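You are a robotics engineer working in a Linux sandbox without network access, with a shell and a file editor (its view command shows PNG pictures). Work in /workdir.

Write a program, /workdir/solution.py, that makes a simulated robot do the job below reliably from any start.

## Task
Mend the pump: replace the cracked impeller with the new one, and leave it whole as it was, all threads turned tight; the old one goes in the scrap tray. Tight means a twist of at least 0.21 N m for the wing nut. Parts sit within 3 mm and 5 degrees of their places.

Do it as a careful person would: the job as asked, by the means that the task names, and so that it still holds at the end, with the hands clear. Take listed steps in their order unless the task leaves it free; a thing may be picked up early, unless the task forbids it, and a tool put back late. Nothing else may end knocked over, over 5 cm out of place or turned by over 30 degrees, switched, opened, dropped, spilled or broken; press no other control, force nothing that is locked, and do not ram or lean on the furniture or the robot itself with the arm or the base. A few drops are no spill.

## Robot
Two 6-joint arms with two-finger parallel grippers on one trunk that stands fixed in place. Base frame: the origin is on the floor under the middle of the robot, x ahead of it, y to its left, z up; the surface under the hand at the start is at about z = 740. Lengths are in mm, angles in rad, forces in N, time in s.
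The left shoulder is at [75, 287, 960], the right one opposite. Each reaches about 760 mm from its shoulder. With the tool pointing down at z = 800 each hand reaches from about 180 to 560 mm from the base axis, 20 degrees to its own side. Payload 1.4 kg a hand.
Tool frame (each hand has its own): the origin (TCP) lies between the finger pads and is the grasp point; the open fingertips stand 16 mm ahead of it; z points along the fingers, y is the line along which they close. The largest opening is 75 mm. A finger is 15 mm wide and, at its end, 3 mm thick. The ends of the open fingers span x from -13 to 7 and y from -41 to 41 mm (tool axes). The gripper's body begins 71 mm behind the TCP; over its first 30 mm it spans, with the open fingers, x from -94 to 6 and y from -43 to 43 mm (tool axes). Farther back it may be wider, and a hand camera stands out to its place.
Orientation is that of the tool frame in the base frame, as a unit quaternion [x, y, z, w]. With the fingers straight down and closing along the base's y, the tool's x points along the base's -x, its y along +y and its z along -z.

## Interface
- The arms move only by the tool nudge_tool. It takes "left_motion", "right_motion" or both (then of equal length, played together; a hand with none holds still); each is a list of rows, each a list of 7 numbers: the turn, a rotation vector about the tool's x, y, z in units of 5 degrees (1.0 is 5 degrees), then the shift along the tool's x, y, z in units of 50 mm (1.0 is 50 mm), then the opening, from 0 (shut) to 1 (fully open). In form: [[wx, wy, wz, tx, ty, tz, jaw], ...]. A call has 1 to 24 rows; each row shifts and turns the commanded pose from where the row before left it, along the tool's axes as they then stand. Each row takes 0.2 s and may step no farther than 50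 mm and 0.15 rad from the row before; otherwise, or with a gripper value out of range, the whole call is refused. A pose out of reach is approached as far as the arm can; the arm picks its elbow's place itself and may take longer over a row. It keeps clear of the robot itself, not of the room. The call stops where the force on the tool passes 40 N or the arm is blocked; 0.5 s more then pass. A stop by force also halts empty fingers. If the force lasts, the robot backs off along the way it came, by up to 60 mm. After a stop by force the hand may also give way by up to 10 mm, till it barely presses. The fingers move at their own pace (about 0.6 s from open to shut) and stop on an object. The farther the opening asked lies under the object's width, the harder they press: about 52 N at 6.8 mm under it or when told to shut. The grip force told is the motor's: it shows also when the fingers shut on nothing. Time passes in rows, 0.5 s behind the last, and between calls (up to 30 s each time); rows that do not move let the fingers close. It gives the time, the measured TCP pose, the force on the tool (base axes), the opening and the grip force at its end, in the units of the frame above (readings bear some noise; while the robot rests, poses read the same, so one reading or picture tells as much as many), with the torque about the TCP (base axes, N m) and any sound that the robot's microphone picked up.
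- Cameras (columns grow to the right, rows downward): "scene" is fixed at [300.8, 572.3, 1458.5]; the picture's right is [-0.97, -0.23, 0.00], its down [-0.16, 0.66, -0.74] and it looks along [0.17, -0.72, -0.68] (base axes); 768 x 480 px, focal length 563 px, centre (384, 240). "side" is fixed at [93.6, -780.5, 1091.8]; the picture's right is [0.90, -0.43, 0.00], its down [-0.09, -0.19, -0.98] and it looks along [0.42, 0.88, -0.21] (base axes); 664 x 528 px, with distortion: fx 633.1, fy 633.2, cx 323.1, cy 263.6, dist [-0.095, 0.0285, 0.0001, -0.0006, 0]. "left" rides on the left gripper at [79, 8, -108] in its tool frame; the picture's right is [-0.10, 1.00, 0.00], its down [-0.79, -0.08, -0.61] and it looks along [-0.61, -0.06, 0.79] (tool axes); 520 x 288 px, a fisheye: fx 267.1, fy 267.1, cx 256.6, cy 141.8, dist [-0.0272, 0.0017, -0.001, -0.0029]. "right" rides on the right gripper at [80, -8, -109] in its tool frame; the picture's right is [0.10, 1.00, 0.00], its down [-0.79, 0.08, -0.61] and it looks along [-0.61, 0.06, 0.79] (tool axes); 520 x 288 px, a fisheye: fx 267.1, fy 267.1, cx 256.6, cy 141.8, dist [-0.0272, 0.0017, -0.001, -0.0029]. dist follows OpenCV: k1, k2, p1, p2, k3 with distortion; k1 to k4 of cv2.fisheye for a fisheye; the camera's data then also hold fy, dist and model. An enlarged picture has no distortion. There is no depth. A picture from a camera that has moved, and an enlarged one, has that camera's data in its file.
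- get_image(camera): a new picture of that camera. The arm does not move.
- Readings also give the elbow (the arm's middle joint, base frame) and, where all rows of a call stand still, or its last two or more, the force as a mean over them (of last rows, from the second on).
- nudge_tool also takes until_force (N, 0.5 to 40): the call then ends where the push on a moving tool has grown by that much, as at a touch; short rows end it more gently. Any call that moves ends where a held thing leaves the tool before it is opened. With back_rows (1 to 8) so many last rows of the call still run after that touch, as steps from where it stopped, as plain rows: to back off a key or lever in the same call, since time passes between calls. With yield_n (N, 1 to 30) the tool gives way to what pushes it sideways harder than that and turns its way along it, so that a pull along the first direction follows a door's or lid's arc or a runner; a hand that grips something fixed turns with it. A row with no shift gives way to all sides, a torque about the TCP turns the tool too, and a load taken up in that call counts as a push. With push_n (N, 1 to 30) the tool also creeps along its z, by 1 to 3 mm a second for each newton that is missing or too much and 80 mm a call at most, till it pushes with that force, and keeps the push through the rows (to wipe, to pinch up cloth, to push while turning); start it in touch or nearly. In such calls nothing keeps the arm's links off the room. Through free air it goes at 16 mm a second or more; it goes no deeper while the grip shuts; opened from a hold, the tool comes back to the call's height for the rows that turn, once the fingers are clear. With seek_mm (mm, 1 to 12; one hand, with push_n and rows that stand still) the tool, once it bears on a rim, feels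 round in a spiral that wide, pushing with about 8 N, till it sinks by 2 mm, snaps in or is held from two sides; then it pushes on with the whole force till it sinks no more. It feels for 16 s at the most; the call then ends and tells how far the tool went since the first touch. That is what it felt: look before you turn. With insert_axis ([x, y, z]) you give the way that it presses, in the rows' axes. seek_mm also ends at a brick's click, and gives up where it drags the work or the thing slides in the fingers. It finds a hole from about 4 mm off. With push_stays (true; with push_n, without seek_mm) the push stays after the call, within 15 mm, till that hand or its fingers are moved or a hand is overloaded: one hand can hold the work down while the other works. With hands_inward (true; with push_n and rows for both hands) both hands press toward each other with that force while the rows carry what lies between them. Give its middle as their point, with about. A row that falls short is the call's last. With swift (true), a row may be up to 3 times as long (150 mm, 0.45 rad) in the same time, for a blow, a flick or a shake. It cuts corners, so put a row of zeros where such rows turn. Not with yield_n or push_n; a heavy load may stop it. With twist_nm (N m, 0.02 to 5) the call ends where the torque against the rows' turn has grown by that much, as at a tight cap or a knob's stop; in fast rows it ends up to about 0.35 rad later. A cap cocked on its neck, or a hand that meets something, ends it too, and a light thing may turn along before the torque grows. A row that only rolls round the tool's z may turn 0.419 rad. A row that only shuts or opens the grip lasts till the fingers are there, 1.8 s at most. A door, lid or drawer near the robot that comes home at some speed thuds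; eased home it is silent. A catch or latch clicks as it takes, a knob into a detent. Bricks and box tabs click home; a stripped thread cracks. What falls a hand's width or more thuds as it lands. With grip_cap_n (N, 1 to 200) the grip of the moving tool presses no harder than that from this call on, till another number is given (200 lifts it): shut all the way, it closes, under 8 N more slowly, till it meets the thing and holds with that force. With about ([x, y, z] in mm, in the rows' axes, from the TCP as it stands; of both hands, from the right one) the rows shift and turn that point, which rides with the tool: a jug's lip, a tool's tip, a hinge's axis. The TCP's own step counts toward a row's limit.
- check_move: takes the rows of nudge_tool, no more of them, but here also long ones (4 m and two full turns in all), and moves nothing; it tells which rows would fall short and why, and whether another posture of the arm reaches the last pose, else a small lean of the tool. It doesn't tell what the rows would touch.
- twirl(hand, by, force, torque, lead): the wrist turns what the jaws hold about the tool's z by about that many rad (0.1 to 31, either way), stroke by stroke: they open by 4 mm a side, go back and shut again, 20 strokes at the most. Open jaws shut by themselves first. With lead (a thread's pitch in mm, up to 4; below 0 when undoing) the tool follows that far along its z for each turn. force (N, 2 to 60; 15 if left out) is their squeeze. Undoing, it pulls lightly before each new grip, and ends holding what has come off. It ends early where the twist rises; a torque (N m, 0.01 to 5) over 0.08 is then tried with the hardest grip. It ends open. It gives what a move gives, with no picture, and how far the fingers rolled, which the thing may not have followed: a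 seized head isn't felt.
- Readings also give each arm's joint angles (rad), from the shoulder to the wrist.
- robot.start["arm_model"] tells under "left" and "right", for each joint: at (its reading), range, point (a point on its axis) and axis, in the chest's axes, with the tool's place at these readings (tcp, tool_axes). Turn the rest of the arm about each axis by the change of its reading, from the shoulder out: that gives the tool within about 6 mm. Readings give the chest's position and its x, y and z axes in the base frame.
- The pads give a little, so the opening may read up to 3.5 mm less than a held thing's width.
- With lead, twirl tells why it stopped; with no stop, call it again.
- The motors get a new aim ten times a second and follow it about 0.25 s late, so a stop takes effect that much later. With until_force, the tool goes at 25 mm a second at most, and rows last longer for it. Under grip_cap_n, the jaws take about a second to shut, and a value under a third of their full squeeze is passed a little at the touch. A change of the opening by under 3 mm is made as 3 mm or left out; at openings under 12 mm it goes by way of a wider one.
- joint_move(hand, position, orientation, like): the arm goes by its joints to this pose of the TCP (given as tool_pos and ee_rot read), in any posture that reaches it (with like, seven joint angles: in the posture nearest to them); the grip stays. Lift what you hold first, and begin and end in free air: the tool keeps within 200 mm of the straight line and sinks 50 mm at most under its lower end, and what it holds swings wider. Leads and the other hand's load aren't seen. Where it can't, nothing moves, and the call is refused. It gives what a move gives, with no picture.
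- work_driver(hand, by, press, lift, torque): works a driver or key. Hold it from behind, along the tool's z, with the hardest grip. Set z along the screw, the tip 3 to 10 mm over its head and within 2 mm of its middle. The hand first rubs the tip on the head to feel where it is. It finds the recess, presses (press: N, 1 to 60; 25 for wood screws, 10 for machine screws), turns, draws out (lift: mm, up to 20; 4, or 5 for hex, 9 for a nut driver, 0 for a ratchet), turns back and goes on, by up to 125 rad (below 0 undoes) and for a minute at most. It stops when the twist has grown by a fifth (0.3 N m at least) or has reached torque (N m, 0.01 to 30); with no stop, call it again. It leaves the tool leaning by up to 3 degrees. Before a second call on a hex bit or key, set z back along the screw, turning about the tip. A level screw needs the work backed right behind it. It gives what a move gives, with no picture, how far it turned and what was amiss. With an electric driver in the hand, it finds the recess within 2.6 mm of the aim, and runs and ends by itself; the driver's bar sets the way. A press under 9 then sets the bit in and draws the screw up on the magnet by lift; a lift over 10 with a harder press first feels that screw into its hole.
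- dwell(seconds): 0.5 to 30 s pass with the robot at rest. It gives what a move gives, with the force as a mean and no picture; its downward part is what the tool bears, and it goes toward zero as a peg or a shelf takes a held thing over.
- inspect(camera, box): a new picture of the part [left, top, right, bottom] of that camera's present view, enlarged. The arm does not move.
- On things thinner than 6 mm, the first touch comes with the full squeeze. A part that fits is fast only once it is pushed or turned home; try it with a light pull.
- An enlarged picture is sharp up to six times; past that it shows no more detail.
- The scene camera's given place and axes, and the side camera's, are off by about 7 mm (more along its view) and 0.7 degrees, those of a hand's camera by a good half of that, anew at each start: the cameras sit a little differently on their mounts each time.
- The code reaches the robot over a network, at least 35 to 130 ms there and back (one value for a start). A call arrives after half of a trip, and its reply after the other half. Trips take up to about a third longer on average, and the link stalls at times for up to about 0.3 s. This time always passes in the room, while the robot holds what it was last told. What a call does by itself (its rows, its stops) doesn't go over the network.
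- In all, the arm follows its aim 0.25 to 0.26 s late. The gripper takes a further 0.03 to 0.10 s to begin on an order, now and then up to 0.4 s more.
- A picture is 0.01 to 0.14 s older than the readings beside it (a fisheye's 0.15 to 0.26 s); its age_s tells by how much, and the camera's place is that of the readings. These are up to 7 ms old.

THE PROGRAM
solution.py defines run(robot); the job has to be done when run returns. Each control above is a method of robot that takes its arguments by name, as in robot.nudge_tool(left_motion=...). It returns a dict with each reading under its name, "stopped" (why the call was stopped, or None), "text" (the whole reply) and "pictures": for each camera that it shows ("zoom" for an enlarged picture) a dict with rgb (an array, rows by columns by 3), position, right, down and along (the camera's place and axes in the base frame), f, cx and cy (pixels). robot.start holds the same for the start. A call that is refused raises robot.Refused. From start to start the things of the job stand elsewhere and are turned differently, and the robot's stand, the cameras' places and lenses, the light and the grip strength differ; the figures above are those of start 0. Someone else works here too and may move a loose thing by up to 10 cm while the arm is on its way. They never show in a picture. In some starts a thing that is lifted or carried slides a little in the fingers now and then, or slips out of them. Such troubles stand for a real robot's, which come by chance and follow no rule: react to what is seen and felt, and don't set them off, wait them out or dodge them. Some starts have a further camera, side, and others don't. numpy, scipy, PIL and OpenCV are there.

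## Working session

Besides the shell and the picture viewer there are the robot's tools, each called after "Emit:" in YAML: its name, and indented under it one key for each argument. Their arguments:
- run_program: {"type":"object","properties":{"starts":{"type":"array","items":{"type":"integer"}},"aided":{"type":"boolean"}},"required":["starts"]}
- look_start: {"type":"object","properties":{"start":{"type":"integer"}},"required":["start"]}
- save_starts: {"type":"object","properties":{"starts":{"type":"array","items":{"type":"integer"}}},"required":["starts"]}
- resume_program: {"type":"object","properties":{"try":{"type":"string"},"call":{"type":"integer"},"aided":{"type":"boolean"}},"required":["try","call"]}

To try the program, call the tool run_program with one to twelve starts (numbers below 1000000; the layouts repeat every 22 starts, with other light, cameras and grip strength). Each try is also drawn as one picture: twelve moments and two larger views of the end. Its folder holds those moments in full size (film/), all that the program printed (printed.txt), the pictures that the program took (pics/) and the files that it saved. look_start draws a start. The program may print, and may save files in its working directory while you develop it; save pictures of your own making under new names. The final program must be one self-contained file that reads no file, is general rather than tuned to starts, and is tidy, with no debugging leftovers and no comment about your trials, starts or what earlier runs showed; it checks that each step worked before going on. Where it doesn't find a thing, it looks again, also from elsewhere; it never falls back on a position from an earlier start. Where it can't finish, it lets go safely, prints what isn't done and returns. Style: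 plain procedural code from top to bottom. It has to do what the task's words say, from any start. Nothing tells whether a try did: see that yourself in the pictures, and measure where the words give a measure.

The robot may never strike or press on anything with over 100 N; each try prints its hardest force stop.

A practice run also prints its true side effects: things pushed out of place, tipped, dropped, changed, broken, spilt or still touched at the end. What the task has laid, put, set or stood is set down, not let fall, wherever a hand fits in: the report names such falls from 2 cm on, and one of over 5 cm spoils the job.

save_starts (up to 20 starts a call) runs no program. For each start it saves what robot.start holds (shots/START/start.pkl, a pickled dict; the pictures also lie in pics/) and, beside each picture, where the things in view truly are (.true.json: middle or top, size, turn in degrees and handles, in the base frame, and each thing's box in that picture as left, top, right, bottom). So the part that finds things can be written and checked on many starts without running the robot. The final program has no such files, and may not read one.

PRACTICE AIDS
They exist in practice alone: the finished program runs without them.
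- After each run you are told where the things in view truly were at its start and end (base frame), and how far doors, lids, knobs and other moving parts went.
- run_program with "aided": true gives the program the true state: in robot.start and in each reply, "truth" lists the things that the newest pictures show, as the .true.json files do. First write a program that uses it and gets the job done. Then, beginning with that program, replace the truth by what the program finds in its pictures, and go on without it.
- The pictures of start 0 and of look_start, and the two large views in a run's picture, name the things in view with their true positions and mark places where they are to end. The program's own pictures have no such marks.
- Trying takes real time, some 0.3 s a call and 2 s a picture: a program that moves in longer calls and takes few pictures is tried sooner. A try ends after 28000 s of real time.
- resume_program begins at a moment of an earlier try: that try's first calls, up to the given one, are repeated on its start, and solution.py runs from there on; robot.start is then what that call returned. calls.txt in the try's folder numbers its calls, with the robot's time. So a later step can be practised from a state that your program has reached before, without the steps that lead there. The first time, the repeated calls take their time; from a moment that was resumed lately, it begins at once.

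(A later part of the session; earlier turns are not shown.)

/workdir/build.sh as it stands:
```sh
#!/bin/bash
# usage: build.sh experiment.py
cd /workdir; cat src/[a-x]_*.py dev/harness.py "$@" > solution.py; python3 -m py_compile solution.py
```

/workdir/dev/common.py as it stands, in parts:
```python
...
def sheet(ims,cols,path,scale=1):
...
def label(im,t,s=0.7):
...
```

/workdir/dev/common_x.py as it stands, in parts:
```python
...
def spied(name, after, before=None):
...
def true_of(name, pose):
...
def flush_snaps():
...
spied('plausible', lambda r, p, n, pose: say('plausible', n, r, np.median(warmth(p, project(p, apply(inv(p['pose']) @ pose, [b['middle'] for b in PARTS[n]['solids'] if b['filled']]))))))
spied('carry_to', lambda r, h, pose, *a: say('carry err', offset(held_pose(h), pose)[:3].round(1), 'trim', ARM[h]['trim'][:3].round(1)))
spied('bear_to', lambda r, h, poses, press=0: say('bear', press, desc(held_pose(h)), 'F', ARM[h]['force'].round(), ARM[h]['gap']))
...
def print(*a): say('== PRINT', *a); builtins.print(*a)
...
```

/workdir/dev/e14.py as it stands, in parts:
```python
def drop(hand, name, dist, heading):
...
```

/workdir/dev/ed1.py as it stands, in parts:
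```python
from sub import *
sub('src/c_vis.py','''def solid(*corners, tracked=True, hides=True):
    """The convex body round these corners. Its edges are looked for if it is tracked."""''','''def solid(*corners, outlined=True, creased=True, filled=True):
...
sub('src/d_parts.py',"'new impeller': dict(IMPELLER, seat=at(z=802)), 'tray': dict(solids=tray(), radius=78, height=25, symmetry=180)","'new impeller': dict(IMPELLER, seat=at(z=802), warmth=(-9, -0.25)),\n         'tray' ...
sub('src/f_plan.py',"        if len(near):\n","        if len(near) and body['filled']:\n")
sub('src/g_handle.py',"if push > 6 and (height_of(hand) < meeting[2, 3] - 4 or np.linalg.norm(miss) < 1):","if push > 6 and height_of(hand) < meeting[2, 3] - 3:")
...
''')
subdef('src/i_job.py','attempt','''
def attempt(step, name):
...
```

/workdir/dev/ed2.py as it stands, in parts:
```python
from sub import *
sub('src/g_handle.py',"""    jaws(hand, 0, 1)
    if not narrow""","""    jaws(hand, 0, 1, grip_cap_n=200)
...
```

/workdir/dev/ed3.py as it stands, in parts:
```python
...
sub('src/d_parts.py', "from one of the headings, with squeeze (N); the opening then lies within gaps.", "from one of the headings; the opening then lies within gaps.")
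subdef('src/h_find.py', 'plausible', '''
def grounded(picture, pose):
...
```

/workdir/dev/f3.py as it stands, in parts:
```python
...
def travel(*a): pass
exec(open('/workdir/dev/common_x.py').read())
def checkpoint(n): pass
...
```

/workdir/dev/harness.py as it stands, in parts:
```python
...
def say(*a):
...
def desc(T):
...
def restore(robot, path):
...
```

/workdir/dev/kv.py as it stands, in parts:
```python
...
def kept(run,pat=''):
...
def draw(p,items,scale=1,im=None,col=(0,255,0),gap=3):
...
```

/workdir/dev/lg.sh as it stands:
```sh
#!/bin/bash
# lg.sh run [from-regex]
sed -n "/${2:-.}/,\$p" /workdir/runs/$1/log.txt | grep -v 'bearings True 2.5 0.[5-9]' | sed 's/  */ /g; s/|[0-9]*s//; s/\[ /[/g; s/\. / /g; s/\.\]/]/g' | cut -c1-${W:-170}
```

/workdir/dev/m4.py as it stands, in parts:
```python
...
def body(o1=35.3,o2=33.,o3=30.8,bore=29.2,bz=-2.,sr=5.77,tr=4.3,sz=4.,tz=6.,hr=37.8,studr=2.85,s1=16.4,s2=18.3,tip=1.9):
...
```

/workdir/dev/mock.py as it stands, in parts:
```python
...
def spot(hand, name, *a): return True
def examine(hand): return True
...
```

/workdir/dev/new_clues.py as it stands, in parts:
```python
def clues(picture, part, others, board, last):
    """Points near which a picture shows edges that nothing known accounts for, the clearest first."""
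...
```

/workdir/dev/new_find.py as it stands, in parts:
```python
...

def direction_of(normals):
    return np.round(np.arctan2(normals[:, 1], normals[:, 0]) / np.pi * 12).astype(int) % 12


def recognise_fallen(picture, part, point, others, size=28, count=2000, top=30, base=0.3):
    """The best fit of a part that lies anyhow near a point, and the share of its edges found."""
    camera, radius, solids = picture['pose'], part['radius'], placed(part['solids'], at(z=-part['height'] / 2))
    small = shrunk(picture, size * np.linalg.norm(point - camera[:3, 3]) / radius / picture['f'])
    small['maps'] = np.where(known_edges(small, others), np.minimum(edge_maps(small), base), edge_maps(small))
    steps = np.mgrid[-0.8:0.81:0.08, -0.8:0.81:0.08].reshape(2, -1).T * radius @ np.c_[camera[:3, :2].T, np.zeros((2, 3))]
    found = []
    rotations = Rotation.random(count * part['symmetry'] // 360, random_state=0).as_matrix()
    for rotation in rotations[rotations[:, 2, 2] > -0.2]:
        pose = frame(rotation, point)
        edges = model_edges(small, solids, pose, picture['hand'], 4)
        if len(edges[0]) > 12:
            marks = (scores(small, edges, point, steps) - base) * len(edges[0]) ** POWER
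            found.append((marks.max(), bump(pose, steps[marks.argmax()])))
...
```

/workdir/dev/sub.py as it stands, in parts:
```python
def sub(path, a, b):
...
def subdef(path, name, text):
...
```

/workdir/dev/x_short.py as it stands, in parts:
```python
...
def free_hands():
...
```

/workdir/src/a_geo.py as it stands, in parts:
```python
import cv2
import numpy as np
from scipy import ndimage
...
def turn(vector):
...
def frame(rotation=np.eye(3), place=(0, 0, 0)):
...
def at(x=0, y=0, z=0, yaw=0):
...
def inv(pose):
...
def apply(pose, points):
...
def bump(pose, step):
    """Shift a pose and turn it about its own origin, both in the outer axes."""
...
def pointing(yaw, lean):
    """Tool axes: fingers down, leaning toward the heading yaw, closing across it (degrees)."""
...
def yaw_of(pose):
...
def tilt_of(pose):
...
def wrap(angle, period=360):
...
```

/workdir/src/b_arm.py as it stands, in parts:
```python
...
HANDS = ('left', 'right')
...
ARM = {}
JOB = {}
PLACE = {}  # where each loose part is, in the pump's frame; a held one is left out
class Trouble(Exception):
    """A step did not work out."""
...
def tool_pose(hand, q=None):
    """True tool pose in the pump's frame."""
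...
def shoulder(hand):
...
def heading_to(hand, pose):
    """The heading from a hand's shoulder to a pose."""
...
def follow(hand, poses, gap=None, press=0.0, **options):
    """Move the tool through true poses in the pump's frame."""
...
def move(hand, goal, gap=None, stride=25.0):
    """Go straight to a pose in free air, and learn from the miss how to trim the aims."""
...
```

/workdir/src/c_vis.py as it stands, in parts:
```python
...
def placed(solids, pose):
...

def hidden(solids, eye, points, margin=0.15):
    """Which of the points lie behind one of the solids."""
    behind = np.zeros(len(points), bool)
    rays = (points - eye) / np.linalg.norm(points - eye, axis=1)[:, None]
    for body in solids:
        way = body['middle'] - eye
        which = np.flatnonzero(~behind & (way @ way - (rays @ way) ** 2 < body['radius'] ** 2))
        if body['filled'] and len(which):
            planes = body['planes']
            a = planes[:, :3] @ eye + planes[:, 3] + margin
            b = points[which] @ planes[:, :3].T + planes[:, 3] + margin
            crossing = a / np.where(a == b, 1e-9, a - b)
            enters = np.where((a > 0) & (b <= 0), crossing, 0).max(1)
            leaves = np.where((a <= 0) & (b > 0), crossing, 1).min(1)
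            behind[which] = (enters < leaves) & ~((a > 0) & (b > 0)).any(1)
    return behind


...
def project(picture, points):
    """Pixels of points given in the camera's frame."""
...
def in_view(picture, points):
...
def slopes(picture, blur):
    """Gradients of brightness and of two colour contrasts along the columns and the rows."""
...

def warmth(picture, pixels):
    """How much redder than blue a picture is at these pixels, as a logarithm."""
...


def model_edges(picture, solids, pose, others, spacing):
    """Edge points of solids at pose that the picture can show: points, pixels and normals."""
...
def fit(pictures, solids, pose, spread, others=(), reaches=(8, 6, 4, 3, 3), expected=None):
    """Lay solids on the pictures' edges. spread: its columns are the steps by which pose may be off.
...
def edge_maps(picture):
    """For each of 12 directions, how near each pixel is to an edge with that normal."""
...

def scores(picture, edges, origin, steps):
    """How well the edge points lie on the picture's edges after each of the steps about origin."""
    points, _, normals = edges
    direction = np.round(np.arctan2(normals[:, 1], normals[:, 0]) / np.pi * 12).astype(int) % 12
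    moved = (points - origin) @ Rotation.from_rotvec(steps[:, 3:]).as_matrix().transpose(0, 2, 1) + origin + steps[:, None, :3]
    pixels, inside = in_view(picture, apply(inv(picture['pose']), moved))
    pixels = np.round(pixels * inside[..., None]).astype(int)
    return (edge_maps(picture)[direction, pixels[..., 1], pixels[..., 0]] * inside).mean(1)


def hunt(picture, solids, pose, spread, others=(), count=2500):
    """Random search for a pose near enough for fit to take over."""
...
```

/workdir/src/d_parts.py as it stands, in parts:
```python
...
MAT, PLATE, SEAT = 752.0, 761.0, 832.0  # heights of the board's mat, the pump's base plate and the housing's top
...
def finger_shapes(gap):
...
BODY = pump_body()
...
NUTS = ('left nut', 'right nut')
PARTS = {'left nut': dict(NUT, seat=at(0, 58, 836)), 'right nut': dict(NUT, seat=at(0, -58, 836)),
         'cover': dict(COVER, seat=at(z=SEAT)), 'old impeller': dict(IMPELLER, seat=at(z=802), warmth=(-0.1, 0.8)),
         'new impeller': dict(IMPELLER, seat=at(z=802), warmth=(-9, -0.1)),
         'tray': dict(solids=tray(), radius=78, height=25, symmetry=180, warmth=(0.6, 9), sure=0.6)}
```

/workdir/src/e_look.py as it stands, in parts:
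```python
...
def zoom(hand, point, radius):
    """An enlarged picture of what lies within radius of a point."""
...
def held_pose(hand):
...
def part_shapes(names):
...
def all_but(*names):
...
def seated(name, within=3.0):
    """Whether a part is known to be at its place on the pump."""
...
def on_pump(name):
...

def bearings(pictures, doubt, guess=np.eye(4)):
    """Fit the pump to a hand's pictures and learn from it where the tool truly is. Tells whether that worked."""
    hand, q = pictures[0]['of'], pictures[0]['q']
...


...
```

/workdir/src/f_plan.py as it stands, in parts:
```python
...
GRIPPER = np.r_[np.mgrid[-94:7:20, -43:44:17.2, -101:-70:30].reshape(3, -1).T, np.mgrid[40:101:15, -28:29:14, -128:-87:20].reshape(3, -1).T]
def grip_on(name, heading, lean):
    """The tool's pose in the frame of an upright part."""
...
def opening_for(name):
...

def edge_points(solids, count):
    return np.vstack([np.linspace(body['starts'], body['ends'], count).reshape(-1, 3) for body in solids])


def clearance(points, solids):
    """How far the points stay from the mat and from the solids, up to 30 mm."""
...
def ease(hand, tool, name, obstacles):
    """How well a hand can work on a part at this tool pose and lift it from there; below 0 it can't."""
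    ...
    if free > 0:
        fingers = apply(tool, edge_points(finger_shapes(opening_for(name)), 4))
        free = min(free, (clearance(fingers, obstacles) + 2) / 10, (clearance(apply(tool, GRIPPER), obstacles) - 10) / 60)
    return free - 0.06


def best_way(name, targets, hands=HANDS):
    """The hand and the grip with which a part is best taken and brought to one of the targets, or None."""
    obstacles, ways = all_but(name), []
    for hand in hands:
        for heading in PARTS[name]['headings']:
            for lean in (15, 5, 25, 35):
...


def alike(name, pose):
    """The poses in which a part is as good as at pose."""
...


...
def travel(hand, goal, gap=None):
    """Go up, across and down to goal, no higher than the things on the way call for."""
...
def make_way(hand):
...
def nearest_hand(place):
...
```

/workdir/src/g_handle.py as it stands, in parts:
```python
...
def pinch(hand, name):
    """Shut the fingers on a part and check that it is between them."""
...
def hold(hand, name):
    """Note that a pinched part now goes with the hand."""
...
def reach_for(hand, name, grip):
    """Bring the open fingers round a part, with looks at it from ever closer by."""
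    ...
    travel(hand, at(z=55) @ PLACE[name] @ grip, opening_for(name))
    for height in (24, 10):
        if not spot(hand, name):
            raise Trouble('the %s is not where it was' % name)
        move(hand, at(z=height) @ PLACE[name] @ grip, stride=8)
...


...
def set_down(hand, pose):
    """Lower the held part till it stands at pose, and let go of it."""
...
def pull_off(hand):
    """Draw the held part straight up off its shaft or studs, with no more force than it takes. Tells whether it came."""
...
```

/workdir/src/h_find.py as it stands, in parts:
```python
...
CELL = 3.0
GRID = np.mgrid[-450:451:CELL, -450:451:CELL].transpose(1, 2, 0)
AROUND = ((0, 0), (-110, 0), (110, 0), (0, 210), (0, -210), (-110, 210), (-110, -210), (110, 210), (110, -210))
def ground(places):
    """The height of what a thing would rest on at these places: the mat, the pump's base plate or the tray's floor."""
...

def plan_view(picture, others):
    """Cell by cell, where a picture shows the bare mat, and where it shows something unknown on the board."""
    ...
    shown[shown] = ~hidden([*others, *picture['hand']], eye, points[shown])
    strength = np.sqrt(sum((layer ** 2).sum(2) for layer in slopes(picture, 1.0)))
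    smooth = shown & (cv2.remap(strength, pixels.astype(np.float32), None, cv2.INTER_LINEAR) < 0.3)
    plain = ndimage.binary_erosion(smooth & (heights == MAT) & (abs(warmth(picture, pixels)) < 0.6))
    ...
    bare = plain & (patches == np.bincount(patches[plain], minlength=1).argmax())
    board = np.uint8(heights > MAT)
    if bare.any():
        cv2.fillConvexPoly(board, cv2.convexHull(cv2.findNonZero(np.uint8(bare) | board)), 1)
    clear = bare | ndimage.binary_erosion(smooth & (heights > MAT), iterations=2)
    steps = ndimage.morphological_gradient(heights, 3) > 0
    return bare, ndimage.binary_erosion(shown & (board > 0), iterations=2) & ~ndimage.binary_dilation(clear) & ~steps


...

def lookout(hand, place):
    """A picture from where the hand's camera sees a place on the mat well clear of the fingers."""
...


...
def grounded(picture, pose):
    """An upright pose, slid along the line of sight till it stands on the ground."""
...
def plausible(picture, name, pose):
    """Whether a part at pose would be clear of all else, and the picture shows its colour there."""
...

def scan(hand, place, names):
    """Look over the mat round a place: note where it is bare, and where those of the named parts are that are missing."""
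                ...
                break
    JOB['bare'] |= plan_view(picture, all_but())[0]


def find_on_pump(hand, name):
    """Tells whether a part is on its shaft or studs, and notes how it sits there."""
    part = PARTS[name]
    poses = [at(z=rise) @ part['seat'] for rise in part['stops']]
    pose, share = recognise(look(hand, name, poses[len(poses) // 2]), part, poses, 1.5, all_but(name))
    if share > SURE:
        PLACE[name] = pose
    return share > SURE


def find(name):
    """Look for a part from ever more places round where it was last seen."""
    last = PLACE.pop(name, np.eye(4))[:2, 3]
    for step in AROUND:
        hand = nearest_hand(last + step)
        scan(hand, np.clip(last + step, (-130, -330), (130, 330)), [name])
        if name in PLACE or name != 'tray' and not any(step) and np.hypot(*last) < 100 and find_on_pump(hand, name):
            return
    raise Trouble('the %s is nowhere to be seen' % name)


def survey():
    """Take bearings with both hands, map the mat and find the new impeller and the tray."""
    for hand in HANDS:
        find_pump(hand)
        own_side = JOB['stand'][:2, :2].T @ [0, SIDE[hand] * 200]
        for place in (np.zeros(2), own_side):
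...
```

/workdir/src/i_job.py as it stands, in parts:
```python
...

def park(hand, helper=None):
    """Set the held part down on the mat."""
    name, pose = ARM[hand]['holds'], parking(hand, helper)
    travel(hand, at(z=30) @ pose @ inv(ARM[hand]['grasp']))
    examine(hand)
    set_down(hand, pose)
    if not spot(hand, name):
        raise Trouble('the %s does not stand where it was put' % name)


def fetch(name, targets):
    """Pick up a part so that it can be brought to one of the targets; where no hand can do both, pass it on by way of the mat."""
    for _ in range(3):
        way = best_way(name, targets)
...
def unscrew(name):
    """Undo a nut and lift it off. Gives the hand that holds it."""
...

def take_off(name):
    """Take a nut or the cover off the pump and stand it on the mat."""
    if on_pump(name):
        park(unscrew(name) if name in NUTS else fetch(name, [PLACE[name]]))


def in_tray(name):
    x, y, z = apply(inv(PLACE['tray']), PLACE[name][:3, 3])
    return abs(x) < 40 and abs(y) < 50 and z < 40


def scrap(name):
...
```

```bash
cd /workdir/dev; cat > ed4.py <<'EOF'
from sub import *
# ---- vision helpers
sub('src/c_vis.py', '''def warmth(picture, pixels):''', '''def contrast(picture):
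    return np.sqrt(sum((layer ** 2).sum(2) for layer in slopes(picture, 1.0)))


def shrunk(picture, scale):
    """An enlarged picture at a coarser scale."""
    return dict(rgb=cv2.resize(picture['rgb'], None, fx=scale, fy=scale, interpolation=cv2.INTER_AREA), blur=0.8,
                pose=picture['pose'], hand=picture['hand'], **{key: picture[key] * scale for key in ('f', 'cx', 'cy')})


def warmth(picture, pixels):''')
sub('src/c_vis.py', '''def scores(picture, edges, origin, steps):
    """How well the edge points lie on the picture's edges after each of the steps about origin."""
    points, _, normals = edges
    direction = np.round(np.arctan2(normals[:, 1], normals[:, 0]) / np.pi * 12).astype(int) % 12
''', '''def direction_of(normals):
    return np.round(np.arctan2(normals[:, 1], normals[:, 0]) / np.pi * 12).astype(int) % 12


def known_edges(picture, solids):
    """For each of the 12 directions, the pixels next to an edge of the solids with about that normal."""
    _, pixels, normals = model_edges(picture, solids, np.eye(4), [], 1)
    columns, rows = pixels.round().astype(int).T
    known = np.zeros((12, *picture['rgb'].shape[:2]), bool)
    known[direction_of(normals), rows, columns] = True
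    return ndimage.maximum_filter(known, (3, 5, 5), mode=('wrap', 'nearest', 'nearest'))


def scores(picture, edges, origin, steps):
    """How well the edge points lie on the picture's edges after each of the steps about origin."""
    points, _, normals = edges
''')
sub('src/c_vis.py', "edge_maps(picture)[direction, pixels", "edge_maps(picture)[direction_of(normals), pixels")
sub('src/c_vis.py', '''def hidden(solids, eye''', '''def edge_points(solids, count):
    return np.vstack([np.linspace(body['starts'], body['ends'], count).reshape(-1, 3) for body in solids])


def hidden(solids, eye''')
subdef('src/f_plan.py', 'edge_points', '')

# ---- looking
sub('src/e_look.py', '''def bearings(pictures''', '''def standing(name):
    """Whether a part stands upright on the mat, the base plate or the tray's floor."""
    return tilt_of(PLACE[name]) < 8 and PLACE[name][2, 3] < PLATE + 8


def bearings(pictures''')

# ---- planning
sub('src/f_plan.py', '''        fingers = apply(tool, edge_points(finger_shapes(opening_for(name)), 4))
        free = min(free, (clearance(fingers, obstacles) + 2) / 10, (clearance(apply(tool, GRIPPER), obstacles) - 10) / 60)
''', '''        fingers = apply(tool, edge_points(finger_shapes(opening_for(name)), 4))
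        fingers = np.vstack([fingers + [0, 0, rise] for rise in (0, 20, 40)])
        free = min(free, (clearance(fingers, obstacles) + 2) / 10, (clearance(apply(tool, GRIPPER), obstacles) - 10) / 60)
''')
sub('src/f_plan.py', "def best_way(name, targets, hands=HANDS):", "def best_way(name, targets):")
sub('src/f_plan.py', "    for hand in hands:\n        for heading in PARTS", "    for hand in HANDS:\n        for heading in PARTS")
sub('src/f_plan.py', '''def alike(name, pose):''', '''def rescue_way(name):
    """A hand and a grip for a part that lies, leans or stands hard by something, as much from its top as can be, or None."""
    part, pose, obstacles, own = PARTS[name], PLACE[name], all_but(name), part_shapes([name])
    fingers, tools = edge_points(finger_shapes(part['gaps'][1] + 6), 8), []
    for heading, lean, lower, back in product(range(0, 360, 10), (-36, -24, -12, 0, 12, 24, 38), (0, 3, 6), (7, 10, 13)):
        tool = at(*apply(pose, [0, 0, part['grip_at'] - lower])) @ pointing(heading, lean) @ at(2, 0, -back)
        across, along = tool[:3, 1] @ pose[:3, :3], tool[:3, 2] @ pose[:3, :3]
        askew = np.degrees(np.arccos(min(abs(across[1]), 1)) if name in NUTS else np.arcsin(abs(across[2])))
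        slant = np.degrees(np.arccos(np.clip(-along[2], -1, 1)))
        if askew < 25 and slant < 95:
            tools.append((max(slant, 20) + 2 * askew + 3 * back + 2 * abs(lower - 3), tool))
    for wanted in (0.06, 0.0):
        for _, tool in sorted(tools, key=lambda entry: entry[0]):
            if clearance(apply(tool, np.r_[fingers, GRIPPER]), own) > -1:
                free, hand = max((ease(hand, tool, name, obstacles), hand) for hand in HANDS)
                if free > wanted:
                    return hand, inv(pose) @ tool
    return None


def alike(name, pose):''')
sub('src/a_geo.py', "import cv2\n", "from itertools import product\n\nimport cv2\n")

# ---- handling
sub('src/g_handle.py', '''    for height in (24, 10):
        if not spot(hand, name):
''', '''    for height in (24, 10):
        if not (spot(hand, name) if standing(name) or seated(name) else spot(hand, name, (3, 3, 3, 0.05, 0.05, 0.08))):
''')

# ---- finding
sub('src/h_find.py', '''def plan_view(picture, others):''', '''def hull_of(cells):
    filled = np.uint8(cells)
    if cells.any():
        cv2.fillConvexPoly(filled, cv2.convexHull(cv2.findNonZero(filled)), 1)
    return filled > 0


def plan_view(picture, others):''')
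sub('src/h_find.py', '''    strength = np.sqrt(sum((layer ** 2).sum(2) for layer in slopes(picture, 1.0)))
    smooth = shown & (cv2.remap(strength,''', '''    smooth = shown & (cv2.remap(contrast(picture),''')
sub('src/h_find.py', '''    board = np.uint8(heights > MAT)
    if bare.any():
        cv2.fillConvexPoly(board, cv2.convexHull(cv2.findNonZero(np.uint8(bare) | board)), 1)
''', '')
sub('src/h_find.py', "shown & (board > 0), iterations=2)", "shown & hull_of(bare | (heights > MAT)), iterations=2)")
sub('src/h_find.py', '''def lookout(hand, place):''', '''def clues(picture, part, others, last):
    """Points near which a picture shows edges that nothing known accounts for: the clearest and those near the last place first."""
    eye, points = picture['pose'][:3, 3], np.dstack([GRID, ground(GRID) + 1])
    pixels, shown = in_view(picture, apply(inv(picture['pose']), points))
    shown &= ndimage.binary_erosion(hull_of(JOB['bare']), iterations=3)
    shown[shown] = ~hidden(picture['hand'], eye, points[shown], -3)
    weights = shown / (1 + ((GRID - last) ** 2).sum(2) / 200 ** 2)
    weights[shown] *= 1 - 0.6 * hidden(others, eye, points[shown])
    strange = np.float32(np.clip((contrast(picture) - 0.15) / 0.25, 0, 1) * ~known_edges(picture, others).any(0))
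    strange = cv2.remap(cv2.GaussianBlur(strange, (0, 0), 1.5), pixels.astype(np.float32), None, cv2.INTER_LINEAR)
    heat = cv2.GaussianBlur(strange * weights, (0, 0), 0.5 * part['radius'] / CELL)
    peaks = (heat == ndimage.maximum_filter(heat, int(1.4 * part['radius'] / CELL))) & (heat > 0.03)
    sights = [np.linspace(point, eye, 80, endpoint=False) for point in points[peaks][np.argsort(-heat[peaks])][:6]]
    return [sight[np.argmin(hidden(others, eye, sight, -0.3 * part['radius']) | (sight[:, 2] < sight[0, 2] + 0.3 * part['radius']))] for sight in sights]


def recognise_anyhow(picture, part, point, others):
    """Fits of a part that stands, leans or lies near a point, each with a merit that grows with the edges found."""
    camera, radius, middle = picture['pose'], part['radius'], at(z=part['height'] / 2)
    solids, sight = placed(part['solids'], inv(middle)), camera[:3, 3] - point
    small = shrunk(picture, 28 * np.linalg.norm(sight) / radius / picture['f'])
    small['maps'] = np.minimum(edge_maps(small), np.where(known_edges(small, others), 0.3, 1))
    steps = radius * np.mgrid[-0.8:0.81:0.08, -0.8:0.81:0.08].reshape(2, -1).T @ np.c_[camera[:3, :2].T, np.zeros((2, 3))]
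    rotations = [at(yaw=yaw)[:3, :3] for yaw in range(0, part['symmetry'], 10)]
    rotations += [rotation for rotation in Rotation.random(14 * part['symmetry'], random_state=0).as_matrix() if rotation[2, 2] > -0.2]
    corners, starts = edge_points(solids, 1), []
    for rotation in rotations:
        sunk = max(ground(point[:2]) - point[2] - (corners @ rotation[2]).min(), 0)
        pose = frame(rotation, point + sight * sunk / sight[2])
        edges = model_edges(small, solids, pose, picture['hand'], 4)
        if len(edges[0]) > 12:
            marks = (scores(small, edges, point, steps) - 0.3) * np.sqrt(len(edges[0]))
            starts.append((marks.max(), bump(pose, steps[marks.argmax()])))
    spread, fits = np.kron(np.eye(2), camera[:3, :3]) * [0.06 * radius, 0.06 * radius, 10, 0.12, 0.12, 0.12], []
    for _, pose in sorted(starts, key=lambda start: -start[0])[:60]:
        pose = fit([small], solids, hunt(small, solids, pose, spread, others, 300), spread, others, (3, 3, 2))[0]
        pose, share, _ = fit([picture], solids, pose, spread, others)
        length = len(model_edges(small, solids, pose, [*others, *picture['hand']], 2)[0])
        fits.append(((share - 0.3) * np.sqrt(length), pose @ inv(middle)))
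    return fits


def lookout(hand, place):''')
sub('src/h_find.py', "    JOB['bare'] |= plan_view(picture, all_but())[0]\n", '''    JOB['bare'] |= plan_view(picture, all_but())[0]
    return picture


def comb(picture, name, last):
    """Search all that a hand's picture shows for a loose part, however it lies, and note its place if it is there."""
    part, others, best = PARTS[name], all_but(name), 2.6
    for point in clues(picture, part, others, last):
        close = zoom(picture['of'], point, 1.7 * part['radius'] + 14)
        for merit, pose in recognise_anyhow(close, part, point, others):
            if merit > best and tilt_of(pose) < 105 and plausible(close, name, pose):
                best, PLACE[name] = merit, pose
                if tilt_of(pose) < 4 and standing(name):
                    PLACE[name] = grounded(close, pose)
        if best > 4.5:
            break
''')
subdef('src/h_find.py', 'find', '''
def find(name):
    """Look for a part from ever more places round where it was last seen."""
    last = PLACE.pop(name, np.eye(4))[:2, 3]
    for step in AROUND:
        place = np.clip(last + step, (-130, -330), (130, 330))
        hand = nearest_hand(place)
        picture = scan(hand, place, ['tray'])
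        if name != 'tray':
            comb(picture, name, last)
            if on_pump(name) or name not in PLACE and np.hypot(*place) < 100:
                find_on_pump(hand, name)
        if name in PLACE:
            return
    raise Trouble('the %s is nowhere to be seen' % name)
''')

# ---- moving parts about
subdef('src/i_job.py', 'parking', '''
def stance(hand):
    """The held part's pose on the mat with the tool heading along x: upright, or as nearly so as the hand can lean."""
    grip = inv(ARM[hand]['grasp'])
    pose = at(yaw=-yaw_of(grip))
    along = (pose @ grip)[:3, 2]
    lean = np.arctan2(along[0], -along[2])
    pose = frame(turn([0, lean - np.clip(lean, -0.63, 0.7), 0])) @ pose
    return at(z=MAT - apply(pose, edge_points(PARTS[ARM[hand]['holds']]['solids'], 1))[:, 2].min()) @ pose


def parking(hand, helper=None):
    """A pose on the bare mat for the held part, within easy reach of the hand and of the helper, if any."""
    name, grip, stood = ARM[hand]['holds'], inv(ARM[hand]['grasp']), stance(hand)
    radius, obstacles = PARTS[name]['radius'], all_but(name)
    places, margins = GRID[::5, ::5], ndimage.distance_transform_edt(JOB['bare'])[::5, ::5] * CELL - radius
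    for other, pose in PLACE.items():
        margins = np.minimum(margins, np.linalg.norm(places - pose[:2, 3], axis=2) - PARTS[other]['radius'] - radius - 20)
    costs = np.linalg.norm(places - held_pose(hand)[:2, 3], axis=2) + 0.5 * np.linalg.norm(places - shoulder(hand), axis=2) - 6 * np.minimum(margins, 15)
    places = places[margins > -4][np.argsort(costs[margins > -4])]
    for helpers, swing, wanted, place in product(([helper], []) if helper else ([],), (0, 60, -60, 120, -120), (0.15, 0.06, 0.0), places):
        pose = at(*place, 0, heading_to(hand, at(*place)) + swing) @ stood
        tools = [(hand, pose @ grip)] + [(one, at(*place, MAT) @ grip_on(name, heading_to(one, pose), 20)) for one in helpers]
        if all(ease(one, tool, name, obstacles) > wanted for one, tool in tools):
            return pose
    raise Trouble('there is no free place for the %s' % name)
''')
subdef('src/i_job.py', 'park', '''
def park(hand, helper=None):
    """Set the held part down on the mat. One that is held aslant tips on to its foot as the fingers open."""
    name, pose = ARM[hand]['holds'], parking(hand, helper)
    travel(hand, at(z=30) @ pose @ inv(ARM[hand]['grasp']))
    examine(hand)
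    JOB['bare'] &= np.linalg.norm(GRID - pose[:2, 3], axis=2) > 10
    set_down(hand, at(*pose[:2, 3], 0, yaw_of(pose @ inv(ARM[hand]['grasp']))) @ stance(hand))
    if not standing(name):
        PLACE[name] = at(*PLACE[name][:2, 3], MAT, yaw_of(PLACE[name]))
    if not spot(hand, name):
        raise Trouble('the %s does not stand where it was put' % name)
''')
subdef('src/i_job.py', 'fetch', '''
def pick_up(name, hand, grip):
    """Take a part, off its shaft or studs if it is on them. Gives the hand."""
    reach_for(hand, name, grip)
    engaged = on_pump(name) and tilt_of(PLACE[name]) < 12
    pinch(hand, name)
    hold(hand, name)
    if engaged and not pull_off(hand):
        raise Trouble('the %s does not come off' % name)
    return hand


def put_aside(name, helper=None):
    """Take a part as it lies and stand it on the mat."""
    way = best_way(name, [PLACE[name]]) or rescue_way(name)
    if way is None:
        raise Trouble('the %s is out of reach' % name)
    park(pick_up(name, *way), helper)


def fetch(name, targets):
    """Pick up a part so that it can be brought to one of the targets; where no hand can do both, by way of the mat."""
    for _ in range(3):
        way = best_way(name, targets)
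        if way:
            return pick_up(name, *way)
        put_aside(name, nearest_hand(targets[0][:3, 3]))
    raise Trouble('the %s cannot be brought where it belongs' % name)
''')
subdef('src/i_job.py', 'take_off', '''
def take_off(name):
    """Take a nut or the cover off the pump and stand it on the mat."""
    if name in NUTS and on_pump(name):
        park(unscrew(name))
    elif not standing(name):
        put_aside(name)
''')
subdef('src/i_job.py', 'in_tray', '''
def in_tray(name):
    x, y, z = apply(inv(PLACE['tray']) @ PLACE[name], [0, 0, PARTS[name]['height'] / 2])
    return abs(x) < 32 and abs(y) < 42 and z < 38
''')
EOF
python3 ed4.py && cat >> common_x.py <<'EOF'
EOF
python3 - <<'EOF'
from sub import *
sub('dev/common_x.py', "spied('carry_to'", """def _anyhow(r, p, part, point, *a):
    r = sorted(r, key=lambda f: -f[0]); say('anyhow', point.round(), *[(round(float(m), 1), desc(q)) for m, q in r[:1]]); flush_snaps()
spied('recognise_anyhow', _anyhow)
spied('comb', lambda r, p, n, last: say('== comb', n, n in PLACE and desc(PLACE[n]), n in PLACE and true_of(n, PLACE[n])))
spied('rescue_way', lambda r, n: say('== rescue', n, r and r[0], r and desc(r[1]), r and desc(PLACE[n] @ r[1])))
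spied('carry_to'""")
sub('dev/mock.py', "def scan(hand, place, names):", "def comb(*a): pass\ndef scan(hand, place, names):")
EOF
python3 mock.py 0 14 3 | cut -c1-220; python3 f3.py 3 | tail -8 | cut -c1-200
```

```text
0 [455. -50.] calls 464 t 761 cpu 7 room 0.14 bad None []
     | [-60. 135. | [ -90. -120. | cover right/15.0 | [ -90. -285. | old impeller right/15.0 | new impeller left/25.0 | cover right/15.0 | left nut left/15.0 | right nut right/15.0
14 [505. 100.] calls 458 t 744 cpu 7 room 0.05 bad None []
     | [-105. 75. | [-105. -60. | cover left/15.0 | [ -90. -165. | old impeller right/35.0 | new impeller left/15.0 | cover left/25.0 | left nut left/15.0 | right nut left/25.0
3 [ 405. -100.] calls 454 t 739 cpu 7 room 0.11 bad None []
     | [-105. 60. | [-105. -75. | cover right/15.0 | [ -90. -180. | old impeller right/15.0 | new impeller right/15.0 | cover right/15.0 | left nut left/15.0 | right nut right/15.0
#0|19s anyhow [ 65. 151. 762.] (0.9, '[ 84.5 128.1 737.3] yaw 71.1 tilt 83.6')
#0|26s anyhow [-58. 142. 762.] (-2.2, '[-43.  134.4 762. ] yaw -11.4 tilt 85.6')
#0|32s anyhow [  77. -162.  762.] (1.0, '[  62.  -174.4  742.1] yaw 89.3 tilt 57.7')
#0|39s anyhow [-13.  33. 844.] (0.8, '[-21.7  38.  845.2] yaw 124.6 tilt 85.9')
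#0|45s anyhow [-78.  48. 762.] (-0.6, '[-60.1  24.7 760.9] yaw 125.6 tilt 85.7')
#0|45s == comb left nut False False
#0|45s bearings True 2.5 0.63 [ 0.13  0.13 -0.23 -0.01  0.03 -0.  ]
#0|46s recognise r 17 [ 0. 58.] 0.54 [ -4.7  57.1 826.7] yaw 121.0 tilt 1.2
```

```bash
cd /workdir; sed -n '1,/move(hand, at(z=40)/p' dev/e14.py > dev/drop.py; cat >> dev/drop.py <<'EOF'
def topple(name, rng):
    hand = nearest_hand(PLACE[name][:3, 3]); make_way(hand); part = PARTS[name]; P = PLACE[name]
    heading = yaw_of(P) + rng.choice([0, 180]) if name in NUTS else rng.uniform(0, 360)
    u = at(yaw=heading)[:3, 0]; h = wrap(heading - heading_to(hand, P), 180) + heading_to(hand, P)
    tool = lambda s: at(*(P[:3, 3] + u * s + [0, 0, part['height'] - 5 + 16])) @ pointing(h, 0)
    travel(hand, tool(-30), 0 if name in NUTS else 4); move(hand, tool(-30), stride=4)
    follow(hand, [tool(s) for s in np.linspace(-30, part['height'] + 5, 4)]); move(hand, at(z=40) @ tool_pose(hand))
def recover(name):
    for count in range(3):
        try:
            if count: free_hands()
            find(name)
            if not standing(name) or not best_way(name, [PLACE[name]]): put_aside(name)
            say('== recovered', name, desc(PLACE[name]), true_of(name, PLACE[name])); return True
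        except Trouble as e:
            say('== trouble', e)
            if 'nowhere' in str(e) or 'out of reach' in str(e): return False
AROUND = AROUND[:4]
def run(robot):
    robot = restore(robot, '026_start18/cp_341.pkl'); rng = np.random.default_rng(len(os.listdir('/workdir/runs')))
    try:
        for how, name in ORDER:
            if name not in PLACE or not standing(name): continue
            say('== trial', how, name)
            try:
                if how == 'topple': topple(name, rng)
                else:
                    hand = fetch(name, alike(name, PARTS[name]['seat']))
                    heading = np.sign(PARTS[name]['seat'][1, 3]) * rng.uniform(110, 150) if name in NUTS else rng.uniform(90, 140) * rng.choice([-1, 1])
                    drop(hand, name, rng.uniform(10, 100 if name == 'cover' else 50 if 'imp' in name else 45) * rng.choice([-1, 1]), heading)
            except Trouble as e: say('== trouble', e); free_hands()
            recover(name)
    except Exception:
        import traceback; say(traceback.format_exc())
    flush_snaps()
EOF
echo "ORDER = [('topple','new impeller'),('topple','left nut'),('drop','cover'),('topple','right nut'),('topple','new impeller'),('drop','cover')]" > dev/o1.py; ./build.sh dev/common_x.py dev/drop.py dev/o1.py
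```

```text
(no output)
```

Emit:
resume_program:
  try: "026_start18"
  call: 341
  aided: true

```text
start 18: the program ran to its end; ended at 626 s after 78 calls; force stops 0; side effects: none; picture: runs/031_start18/film.png
truly, at the start (base frame, mm): new impeller middle [511.0, 269.0, 774.0], turned 45.0 degrees; pump cover middle [455.0, 0.0, 843.0], turned -90.0 degrees; wing nut middle [455.0, 58.0, 846.0], turned -90.0 degrees; wing nut middle [455.0, -58.0, 846.0], turned -90.0 degrees; scrap tray top [525.0, -230.0, 756.0], turned -90.0 degrees; pump body middle [455.0, 0.0, 801.0], turned -90.0 degrees; pump work board middle [455.0, 0.0, 750.0], turned -90.0 degrees; scrap tray middle [525.0, -230.0, 764.0], turned -90.0 degrees
truly, at the end (base frame, mm): new impeller middle [556.0, 280.0, 777.0], turned 104.0 degrees; pump cover middle [440.0, 27.0, 854.0], turned -89.0 degrees; wing nut middle [381.0, 117.0, 762.0], turned 56.0 degrees; wing nut middle [381.0, -122.0, 762.0], turned 114.0 degrees; cracked impeller middle [525.0, -229.0, 778.0], turned -90.0 degrees; scrap tray top [525.0, -230.0, 756.0], turned -90.0 degrees; pump body middle [455.0, 0.0, 801.0], turned -90.0 degrees; scrap tray middle [525.0, -230.0, 764.0], turned -90.0 degrees; pump work board middle [455.0, 0.0, 750.0], turned -90.0 degrees
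```

```bash
cd /workdir; W=210 dev/lg.sh 031_start18 | grep -v 'plausible\|carry err\|^#[0-9]* bear' | sed 's/array//g' | head -90
```

```text
#341 == trial topple new impeller
#343 travel right [-208.4 -353.9 989.6] yaw -2.5 tilt 0.5 err [0.5 1.1 -0.4] 31.9
#345 travel left [28.5 263.2 809.7] yaw 17.2 tilt 0.4 err [1.2 0.7 3.1] 3.8
#350 travel left [-53.2 285 966.5] yaw -6.7 tilt 16.0 err [0 0.6 1.5] 74.9
#352 anyhow [95 277 764] (6.0, '[80.7 275.7 777.8] yaw 13.6 tilt 89.5')
#352 == comb new impeller [80.7 275.7 777.8] yaw 13.6 tilt 89.5 ('true', (([101., 280., 777]), 104.0, 90, [740.0, 814.0]))
#352 way new impeller None None
#352 == rescue new impeller None None None
#352 == trouble the new impeller is out of reach
#352 == trial topple left nut
#354 travel left [-103.2 134.6 786.2] yaw -34.0 tilt 0.3 err [-1.3 -0.6 1.8] 0.0
#359 travel left [-170.6 182.4 964.6] yaw -34.3 tilt 15.5 err [-2.7 2.1 -0.4] 74.9
#361 anyhow [-80 120 761] (3.4, '[-75.9 118.6 752.7] yaw 146.7 tilt 0.6')
#362 anyhow [-94 164 761] (-0.4, '[-101 154 757.1] yaw 62.8 tilt 84.3')
#363 anyhow [72 302 761] (1.9, '[80.1 303.2 768.2] yaw -80.7 tilt 40.5')
#364 anyhow [-94 231 761] (-0.8, '[-108.8 221.2 767.9] yaw 80.2 tilt 78.1')
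#365 anyhow [67 275 761] (0.8, '[68.2 290.4 770.9] yaw 110.2 tilt 87.2')
#366 anyhow [81 252 761] (0.8, '[76.2 247.9 776.2] yaw 35.4 tilt 83.6')
#366 == comb left nut [-75.5 118.3 752 ] yaw 146.7 tilt 0.0 ('true', (([-74., 117., 762]), 56.0, 0, [752.0, 773.0]))
#366 way left nut left [3.7 -0 21.7] yaw 180.0 tilt 15.0
#366 == recovered left nut [-75.5 118.3 752 ] yaw 146.7 tilt 0.0 ('true', (([-74., 117., 762]), 56.0, 0, [752.0, 773.0]))
#366 == trial drop cover
#366 way cover right [-3.2 -1.9 22.2] yaw 30.0 tilt 15.0
#368 travel left [-173.8 382.4 989 ] yaw -2.8 tilt 0.4 err [1.4 -1.8 -1 ] 74.9
#370 travel right [-94.4 -227.2 829.9] yaw 9.1 tilt 14.8 err [0.5 -1.2 2.1] 44.9
#372 spot cover True 1 0.7 [-91.6 -224.9 750.1] yaw -20.6 tilt 0.6 [-0.3 0.6 -0.5 0.1 0.1 0.1] ('true', (([-91., -224., 763]), -111.0, 0, [752.0, 775.0]))
#375 spot cover True 1 0.7 [-91.4 -225.8 751.2] yaw -20.6 tilt 0.5 [0.2 -0.9 1.1 0 -0 -0 ] ('true', (([-91., -224., 763]), -111.0, 0, [752.0, 775.0]))
#378 pinch cover [-94.7 -226 774.6] yaw 9.4 tilt 14.7 F [-0.96 -1.26 0.7 ] T [0.21 -0.12 0 ] gap 30.5 50.3
#380 travel right [11.9 -43.8 893.5] yaw 30.1 tilt 15.4 err [0.6 0 2.1] 30.5
#384 travel right [-207.6 -355.4 990.5] yaw -2.6 tilt 0.6 err [1.2 -0.4 0.5] 52.3
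#386 travel left [-114.1 144.3 964.8] yaw -34.1 tilt 15.4 err [-1.4 2 -0.2] 74.9
#388 anyhow [-4 79 855] (5.1, '[18.9 58.5 874 ] yaw 148.4 tilt 39.4')
#388 == comb cover [18.9 58.5 874 ] yaw 148.4 tilt 39.4 ('true', (([-15., 27., 854]), -89.0, 17, [824.0, 884.0]))
#388 way cover None None
#388 == rescue cover left [5.3 4.2 18.8] yaw -141.5 tilt 51.4 [25.7 58.4 892.8] yaw 0.0 tilt 12.0
#390 travel left [25.1 58.2 946.6] yaw -0.3 tilt 13.1 err [-0.6 -0.2 -1.2] 45.1
#392 !! look the pump is not where it was
#392 [25.1 58.2 946.6] yaw -0.3 tilt 13.1 F [5.88 -2.87 2.1 ] T [0.01 0.02 0.01] gap 45.1 0.1
#392 == trouble the pump is not where it was
#392 == free hands
#394 travel left [-71.3 120.8 965 ] yaw -33.4 tilt 15.9 err [1.3 1.3 0 ] 74.9
#396 anyhow [-9 79 853] (4.7, '[29.6 71.5 880 ] yaw 123.3 tilt 41.8')
#396 == comb cover [29.6 71.5 880 ] yaw 123.3 tilt 41.8 ('true', (([-15., 27., 854]), -89.0, 17, [824.0, 884.0]))
#396 way cover None None
#396 == rescue cover left [3 6.1 18.5] yaw -116.0 tilt 53.8 [36.9 71.6 898.3] yaw 0.0 tilt 12.0
#398 travel left [36.4 69.4 952.1] yaw -0.2 tilt 13.8 err [-0.4 -2.2 -1.2] 45.1
#400 spot cover False 1 0.09 [32.9 69.9 883.6] yaw 122.3 tilt 40.5 [3.3 -1.6 3.7 1.4 -1.3 -1.3] ('true', (([-15., 27., 854]), -89.0, 17, [824.0, 884.0]))
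#400 !! reach_for the cover is not where it was
#400 [36.6 69.3 950.2] yaw -0.3 tilt 13.7 F [5.51 -2.15 2.1 ] T [0.02 0.03 -0.01] gap 45.1 0.0
#400 == trouble the cover is not where it was
#400 == free hands
#402 travel left [-64.1 130.1 965.9] yaw -31.6 tilt 15.7 err [-0.1 0.9 0.9] 74.9
#404 anyhow [-9 81 854] (5.3, '[42.2 64.3 871.1] yaw 5.6 tilt 42.2')
#404 == comb cover [42.2 64.3 871.1] yaw 5.6 tilt 42.2 ('true', (([-15., 27., 854]), -89.0, 17, [824.0, 884.0]))
#404 way cover None None
#404 == rescue cover left [-9.2 1.2 17.2] yaw -7.5 tilt 54.2 [46.9 64.3 890.1] yaw 0.0 tilt 12.0
#406 travel left [48.4 62 951 ] yaw -0.3 tilt 16.0 err [1.5 -2.3 5.9] 45.1
#408 spot cover False 1 0.13 [51.6 65.3 879.2] yaw 10.1 tilt 40.4 [9.4 1 8 -1.3 -1.8 4.4] ('true', (([-15., 27., 854]), -89.0, 17, [824.0, 884.0]))
#408 !! reach_for the cover is not where it was
#408 [47.2 63.2 947.7] yaw -0.3 tilt 15.4 F [-5.22 4.04 -1.1 ] T [-0.08 -0.08 -0.06] gap 45.1 0.1
#408 == trouble the cover is not where it was
#408 == trial topple right nut
#410 travel left [-174.8 384.2 985.5] yaw -2.6 tilt 0.2 err [0.4 0 -4.5] 45.1
#412 travel right [-104.8 -134.5 782.5] yaw 25.0 tilt 0.3 err [-1.7 1.6 -0.9] 0.0
#417 travel right [-174.5 -169.7 966.5] yaw 24.8 tilt 16.1 err [1.2 0 1.5] 74.9
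#419 anyhow [-74 -123 760] (5.2, '[-75.1 -122.3 752 ] yaw 24.9 tilt 1.0')
#419 == comb right nut [-75.1 -122.3 752 ] yaw 24.9 tilt 0.0 ('true', (([-74., -122., 762]), 114.0, 0, [752.0, 773.0]))
#419 way right nut right [-3.7 0 21.7] yaw -0.0 tilt 15.0
#419 == recovered right nut [-75.1 -122.3 752 ] yaw 24.9 tilt 0.0 ('true', (([-74., -122., 762]), 114.0, 0, [752.0, 773.0]))
```

```bash
cd /workdir/dev; ls ../runs/031_start18/k | tr '\n' ' '; cat > v9.py <<'EOF'
from kv import *
ps=kept('031','0351_w|0352_z|0387_w|0388_z|0391_w|0404_z')
ims=[]
for p in ps:
    im=p['rgb'].copy()
    ims.append(label(cv2.resize(im,None,fx=520/im.shape[1],fy=520/im.shape[1]),p['file']))
sheet(ims,3,'/tmp/v.png',0.9)
EOF
python3 v9.py
```

```text
0351_w.pkl 0352_z.pkl 0360_w.pkl 0361_z.pkl 0362_z.pkl 0363_z.pkl 0364_z.pkl 0365_z.pkl 0366_z.pkl 0371_w.pkl 0372_z.pkl 0374_w.pkl 0375_z.pkl 0387_w.pkl 0388_z.pkl 0391_w.pkl 0392_z.pkl 0395_w.pkl 0396_z.pkl 0399_w.pkl 0400_z.pkl 0403_w.pkl 0404_z.pkl 0407_w.pkl 0408_z.pkl 0418_w.pkl 0419_z.pkl 
```

View /tmp/v.png

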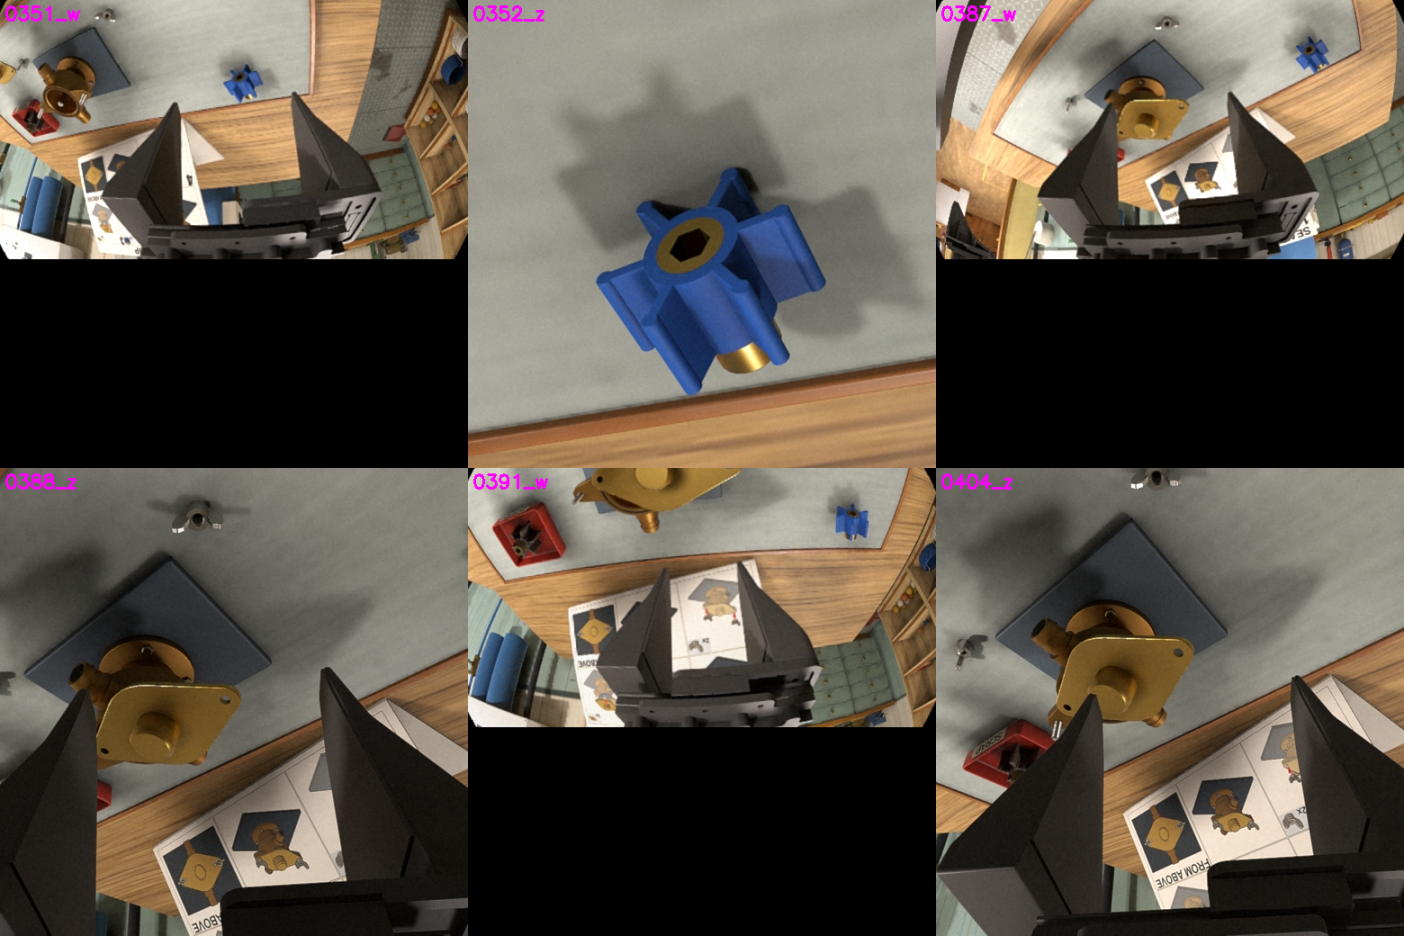

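```bash
cd /workdir/dev; cat > g4.py <<'EOF'
from g1 import *
ims=[]
for p,w,pt in zip(kept('031','0388_z|0396_z'),kept('031','0387_w|0395_w'),([-4,79,855.],[-9,79,853.])):
    PLACE.clear(); PLACE.update(p['place']); PLACE.pop('cover',None); part=PARTS['cover']
    print(desc(p['pose']))
    for q in (pt,[-15,27,854.]):
        r=sorted(recognise_anyhow(p,part,np.array(q),all_but('cover')),key=lambda f:-f[0])
        print([(round(m,1),desc(T)) for m,T in r[:3]])
        im=draw(p,[(part['solids'],r[0][1])],gap=1.5); im=draw(p,[(BODY,np.eye(4))],im=im,col=(255,0,0))
        x,y=project(p,apply(inv(p['pose']),np.array(q))).astype(int); cv2.circle(im,(int(x),int(y)),4,(255,0,255),-1); ims.append(im)
sheet(ims,4,'/tmp/v.png',0.9)
EOF
python3 g4.py; grep -n "bearings" ../runs/031_start18/log.txt | sed -n '5,12p' | cut -c1-120
```

```text
[-201.7  211.  1055.7] yaw -131.5 tilt 52.9
[(np.float64(5.0), '[ 21.3  60.4 872. ] yaw 142.7 tilt 39.5'), (np.float64(4.7), '[ 21.5  51.8 871.9] yaw -2.0 tilt 39.5'), (np.float64(4.4), '[ 21.8  49.8 871.6] yaw -175.6 tilt 39.5')]
[(np.float64(5.2), '[ 38.5  48.5 858.8] yaw 163.1 tilt 38.4'), (np.float64(5.2), '[ 18.2  62.2 874.6] yaw 142.4 tilt 39.5'), (np.float64(5.1), '[ 30.7  49.8 865. ] yaw -179.0 tilt 38.5')]
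[-161.2  186.1 1054.7] yaw -131.4 tilt 53.5
[(np.float64(4.0), '[ 29.6  59.8 879.2] yaw 138.4 tilt 42.6'), (np.float64(3.8), '[ 31.4  68.4 878.3] yaw 32.2 tilt 41.7'), (np.float64(3.8), '[ 28.9  58.2 880. ] yaw 178.5 tilt 42.3')]
[(np.float64(5.4), '[ 29.2  54.5 879.6] yaw 156.8 tilt 42.6'), (np.float64(5.2), '[ 34.   45.1 875.2] yaw 165.6 tilt 42.6'), (np.float64(5.0), '[ 33.7  54.4 875.4] yaw 146.2 tilt 42.6')]
42:#387|126s bearings True 4 0.45 [-1.32 -1.24  0.83  0.81 -0.64  0.18]
50:#392|140s bearings False 2.5 0.37 [-0.17 -1.21  0.12 -0.03 -0.2  -0.16]
51:#392|140s bearings False 8 0.34 [ 0.99 -2.   -2.04 -0.18 -0.32 -0.32]
57:#395|143s bearings False 4 0.45 [ 0.64 -1.6  -1.48  0.22  0.16  0.06]
67:#400|156s bearings True 2.5 0.44 [ 0.21 -0.04  1.93  0.25 -0.09  0.16]
74:#403|159s bearings False 4 0.43 [ 1.09 -1.29 -1.64  0.34  0.37 -0.09]
81:#408|173s bearings True 2.5 0.29 [ 2.03 -1.81  3.59 -0.32 -0.94 -0.03]
90:#418|186s bearings True 4 0.58 [ 2.45  1.88 -0.63 -0.17  0.34 -0.01]
```

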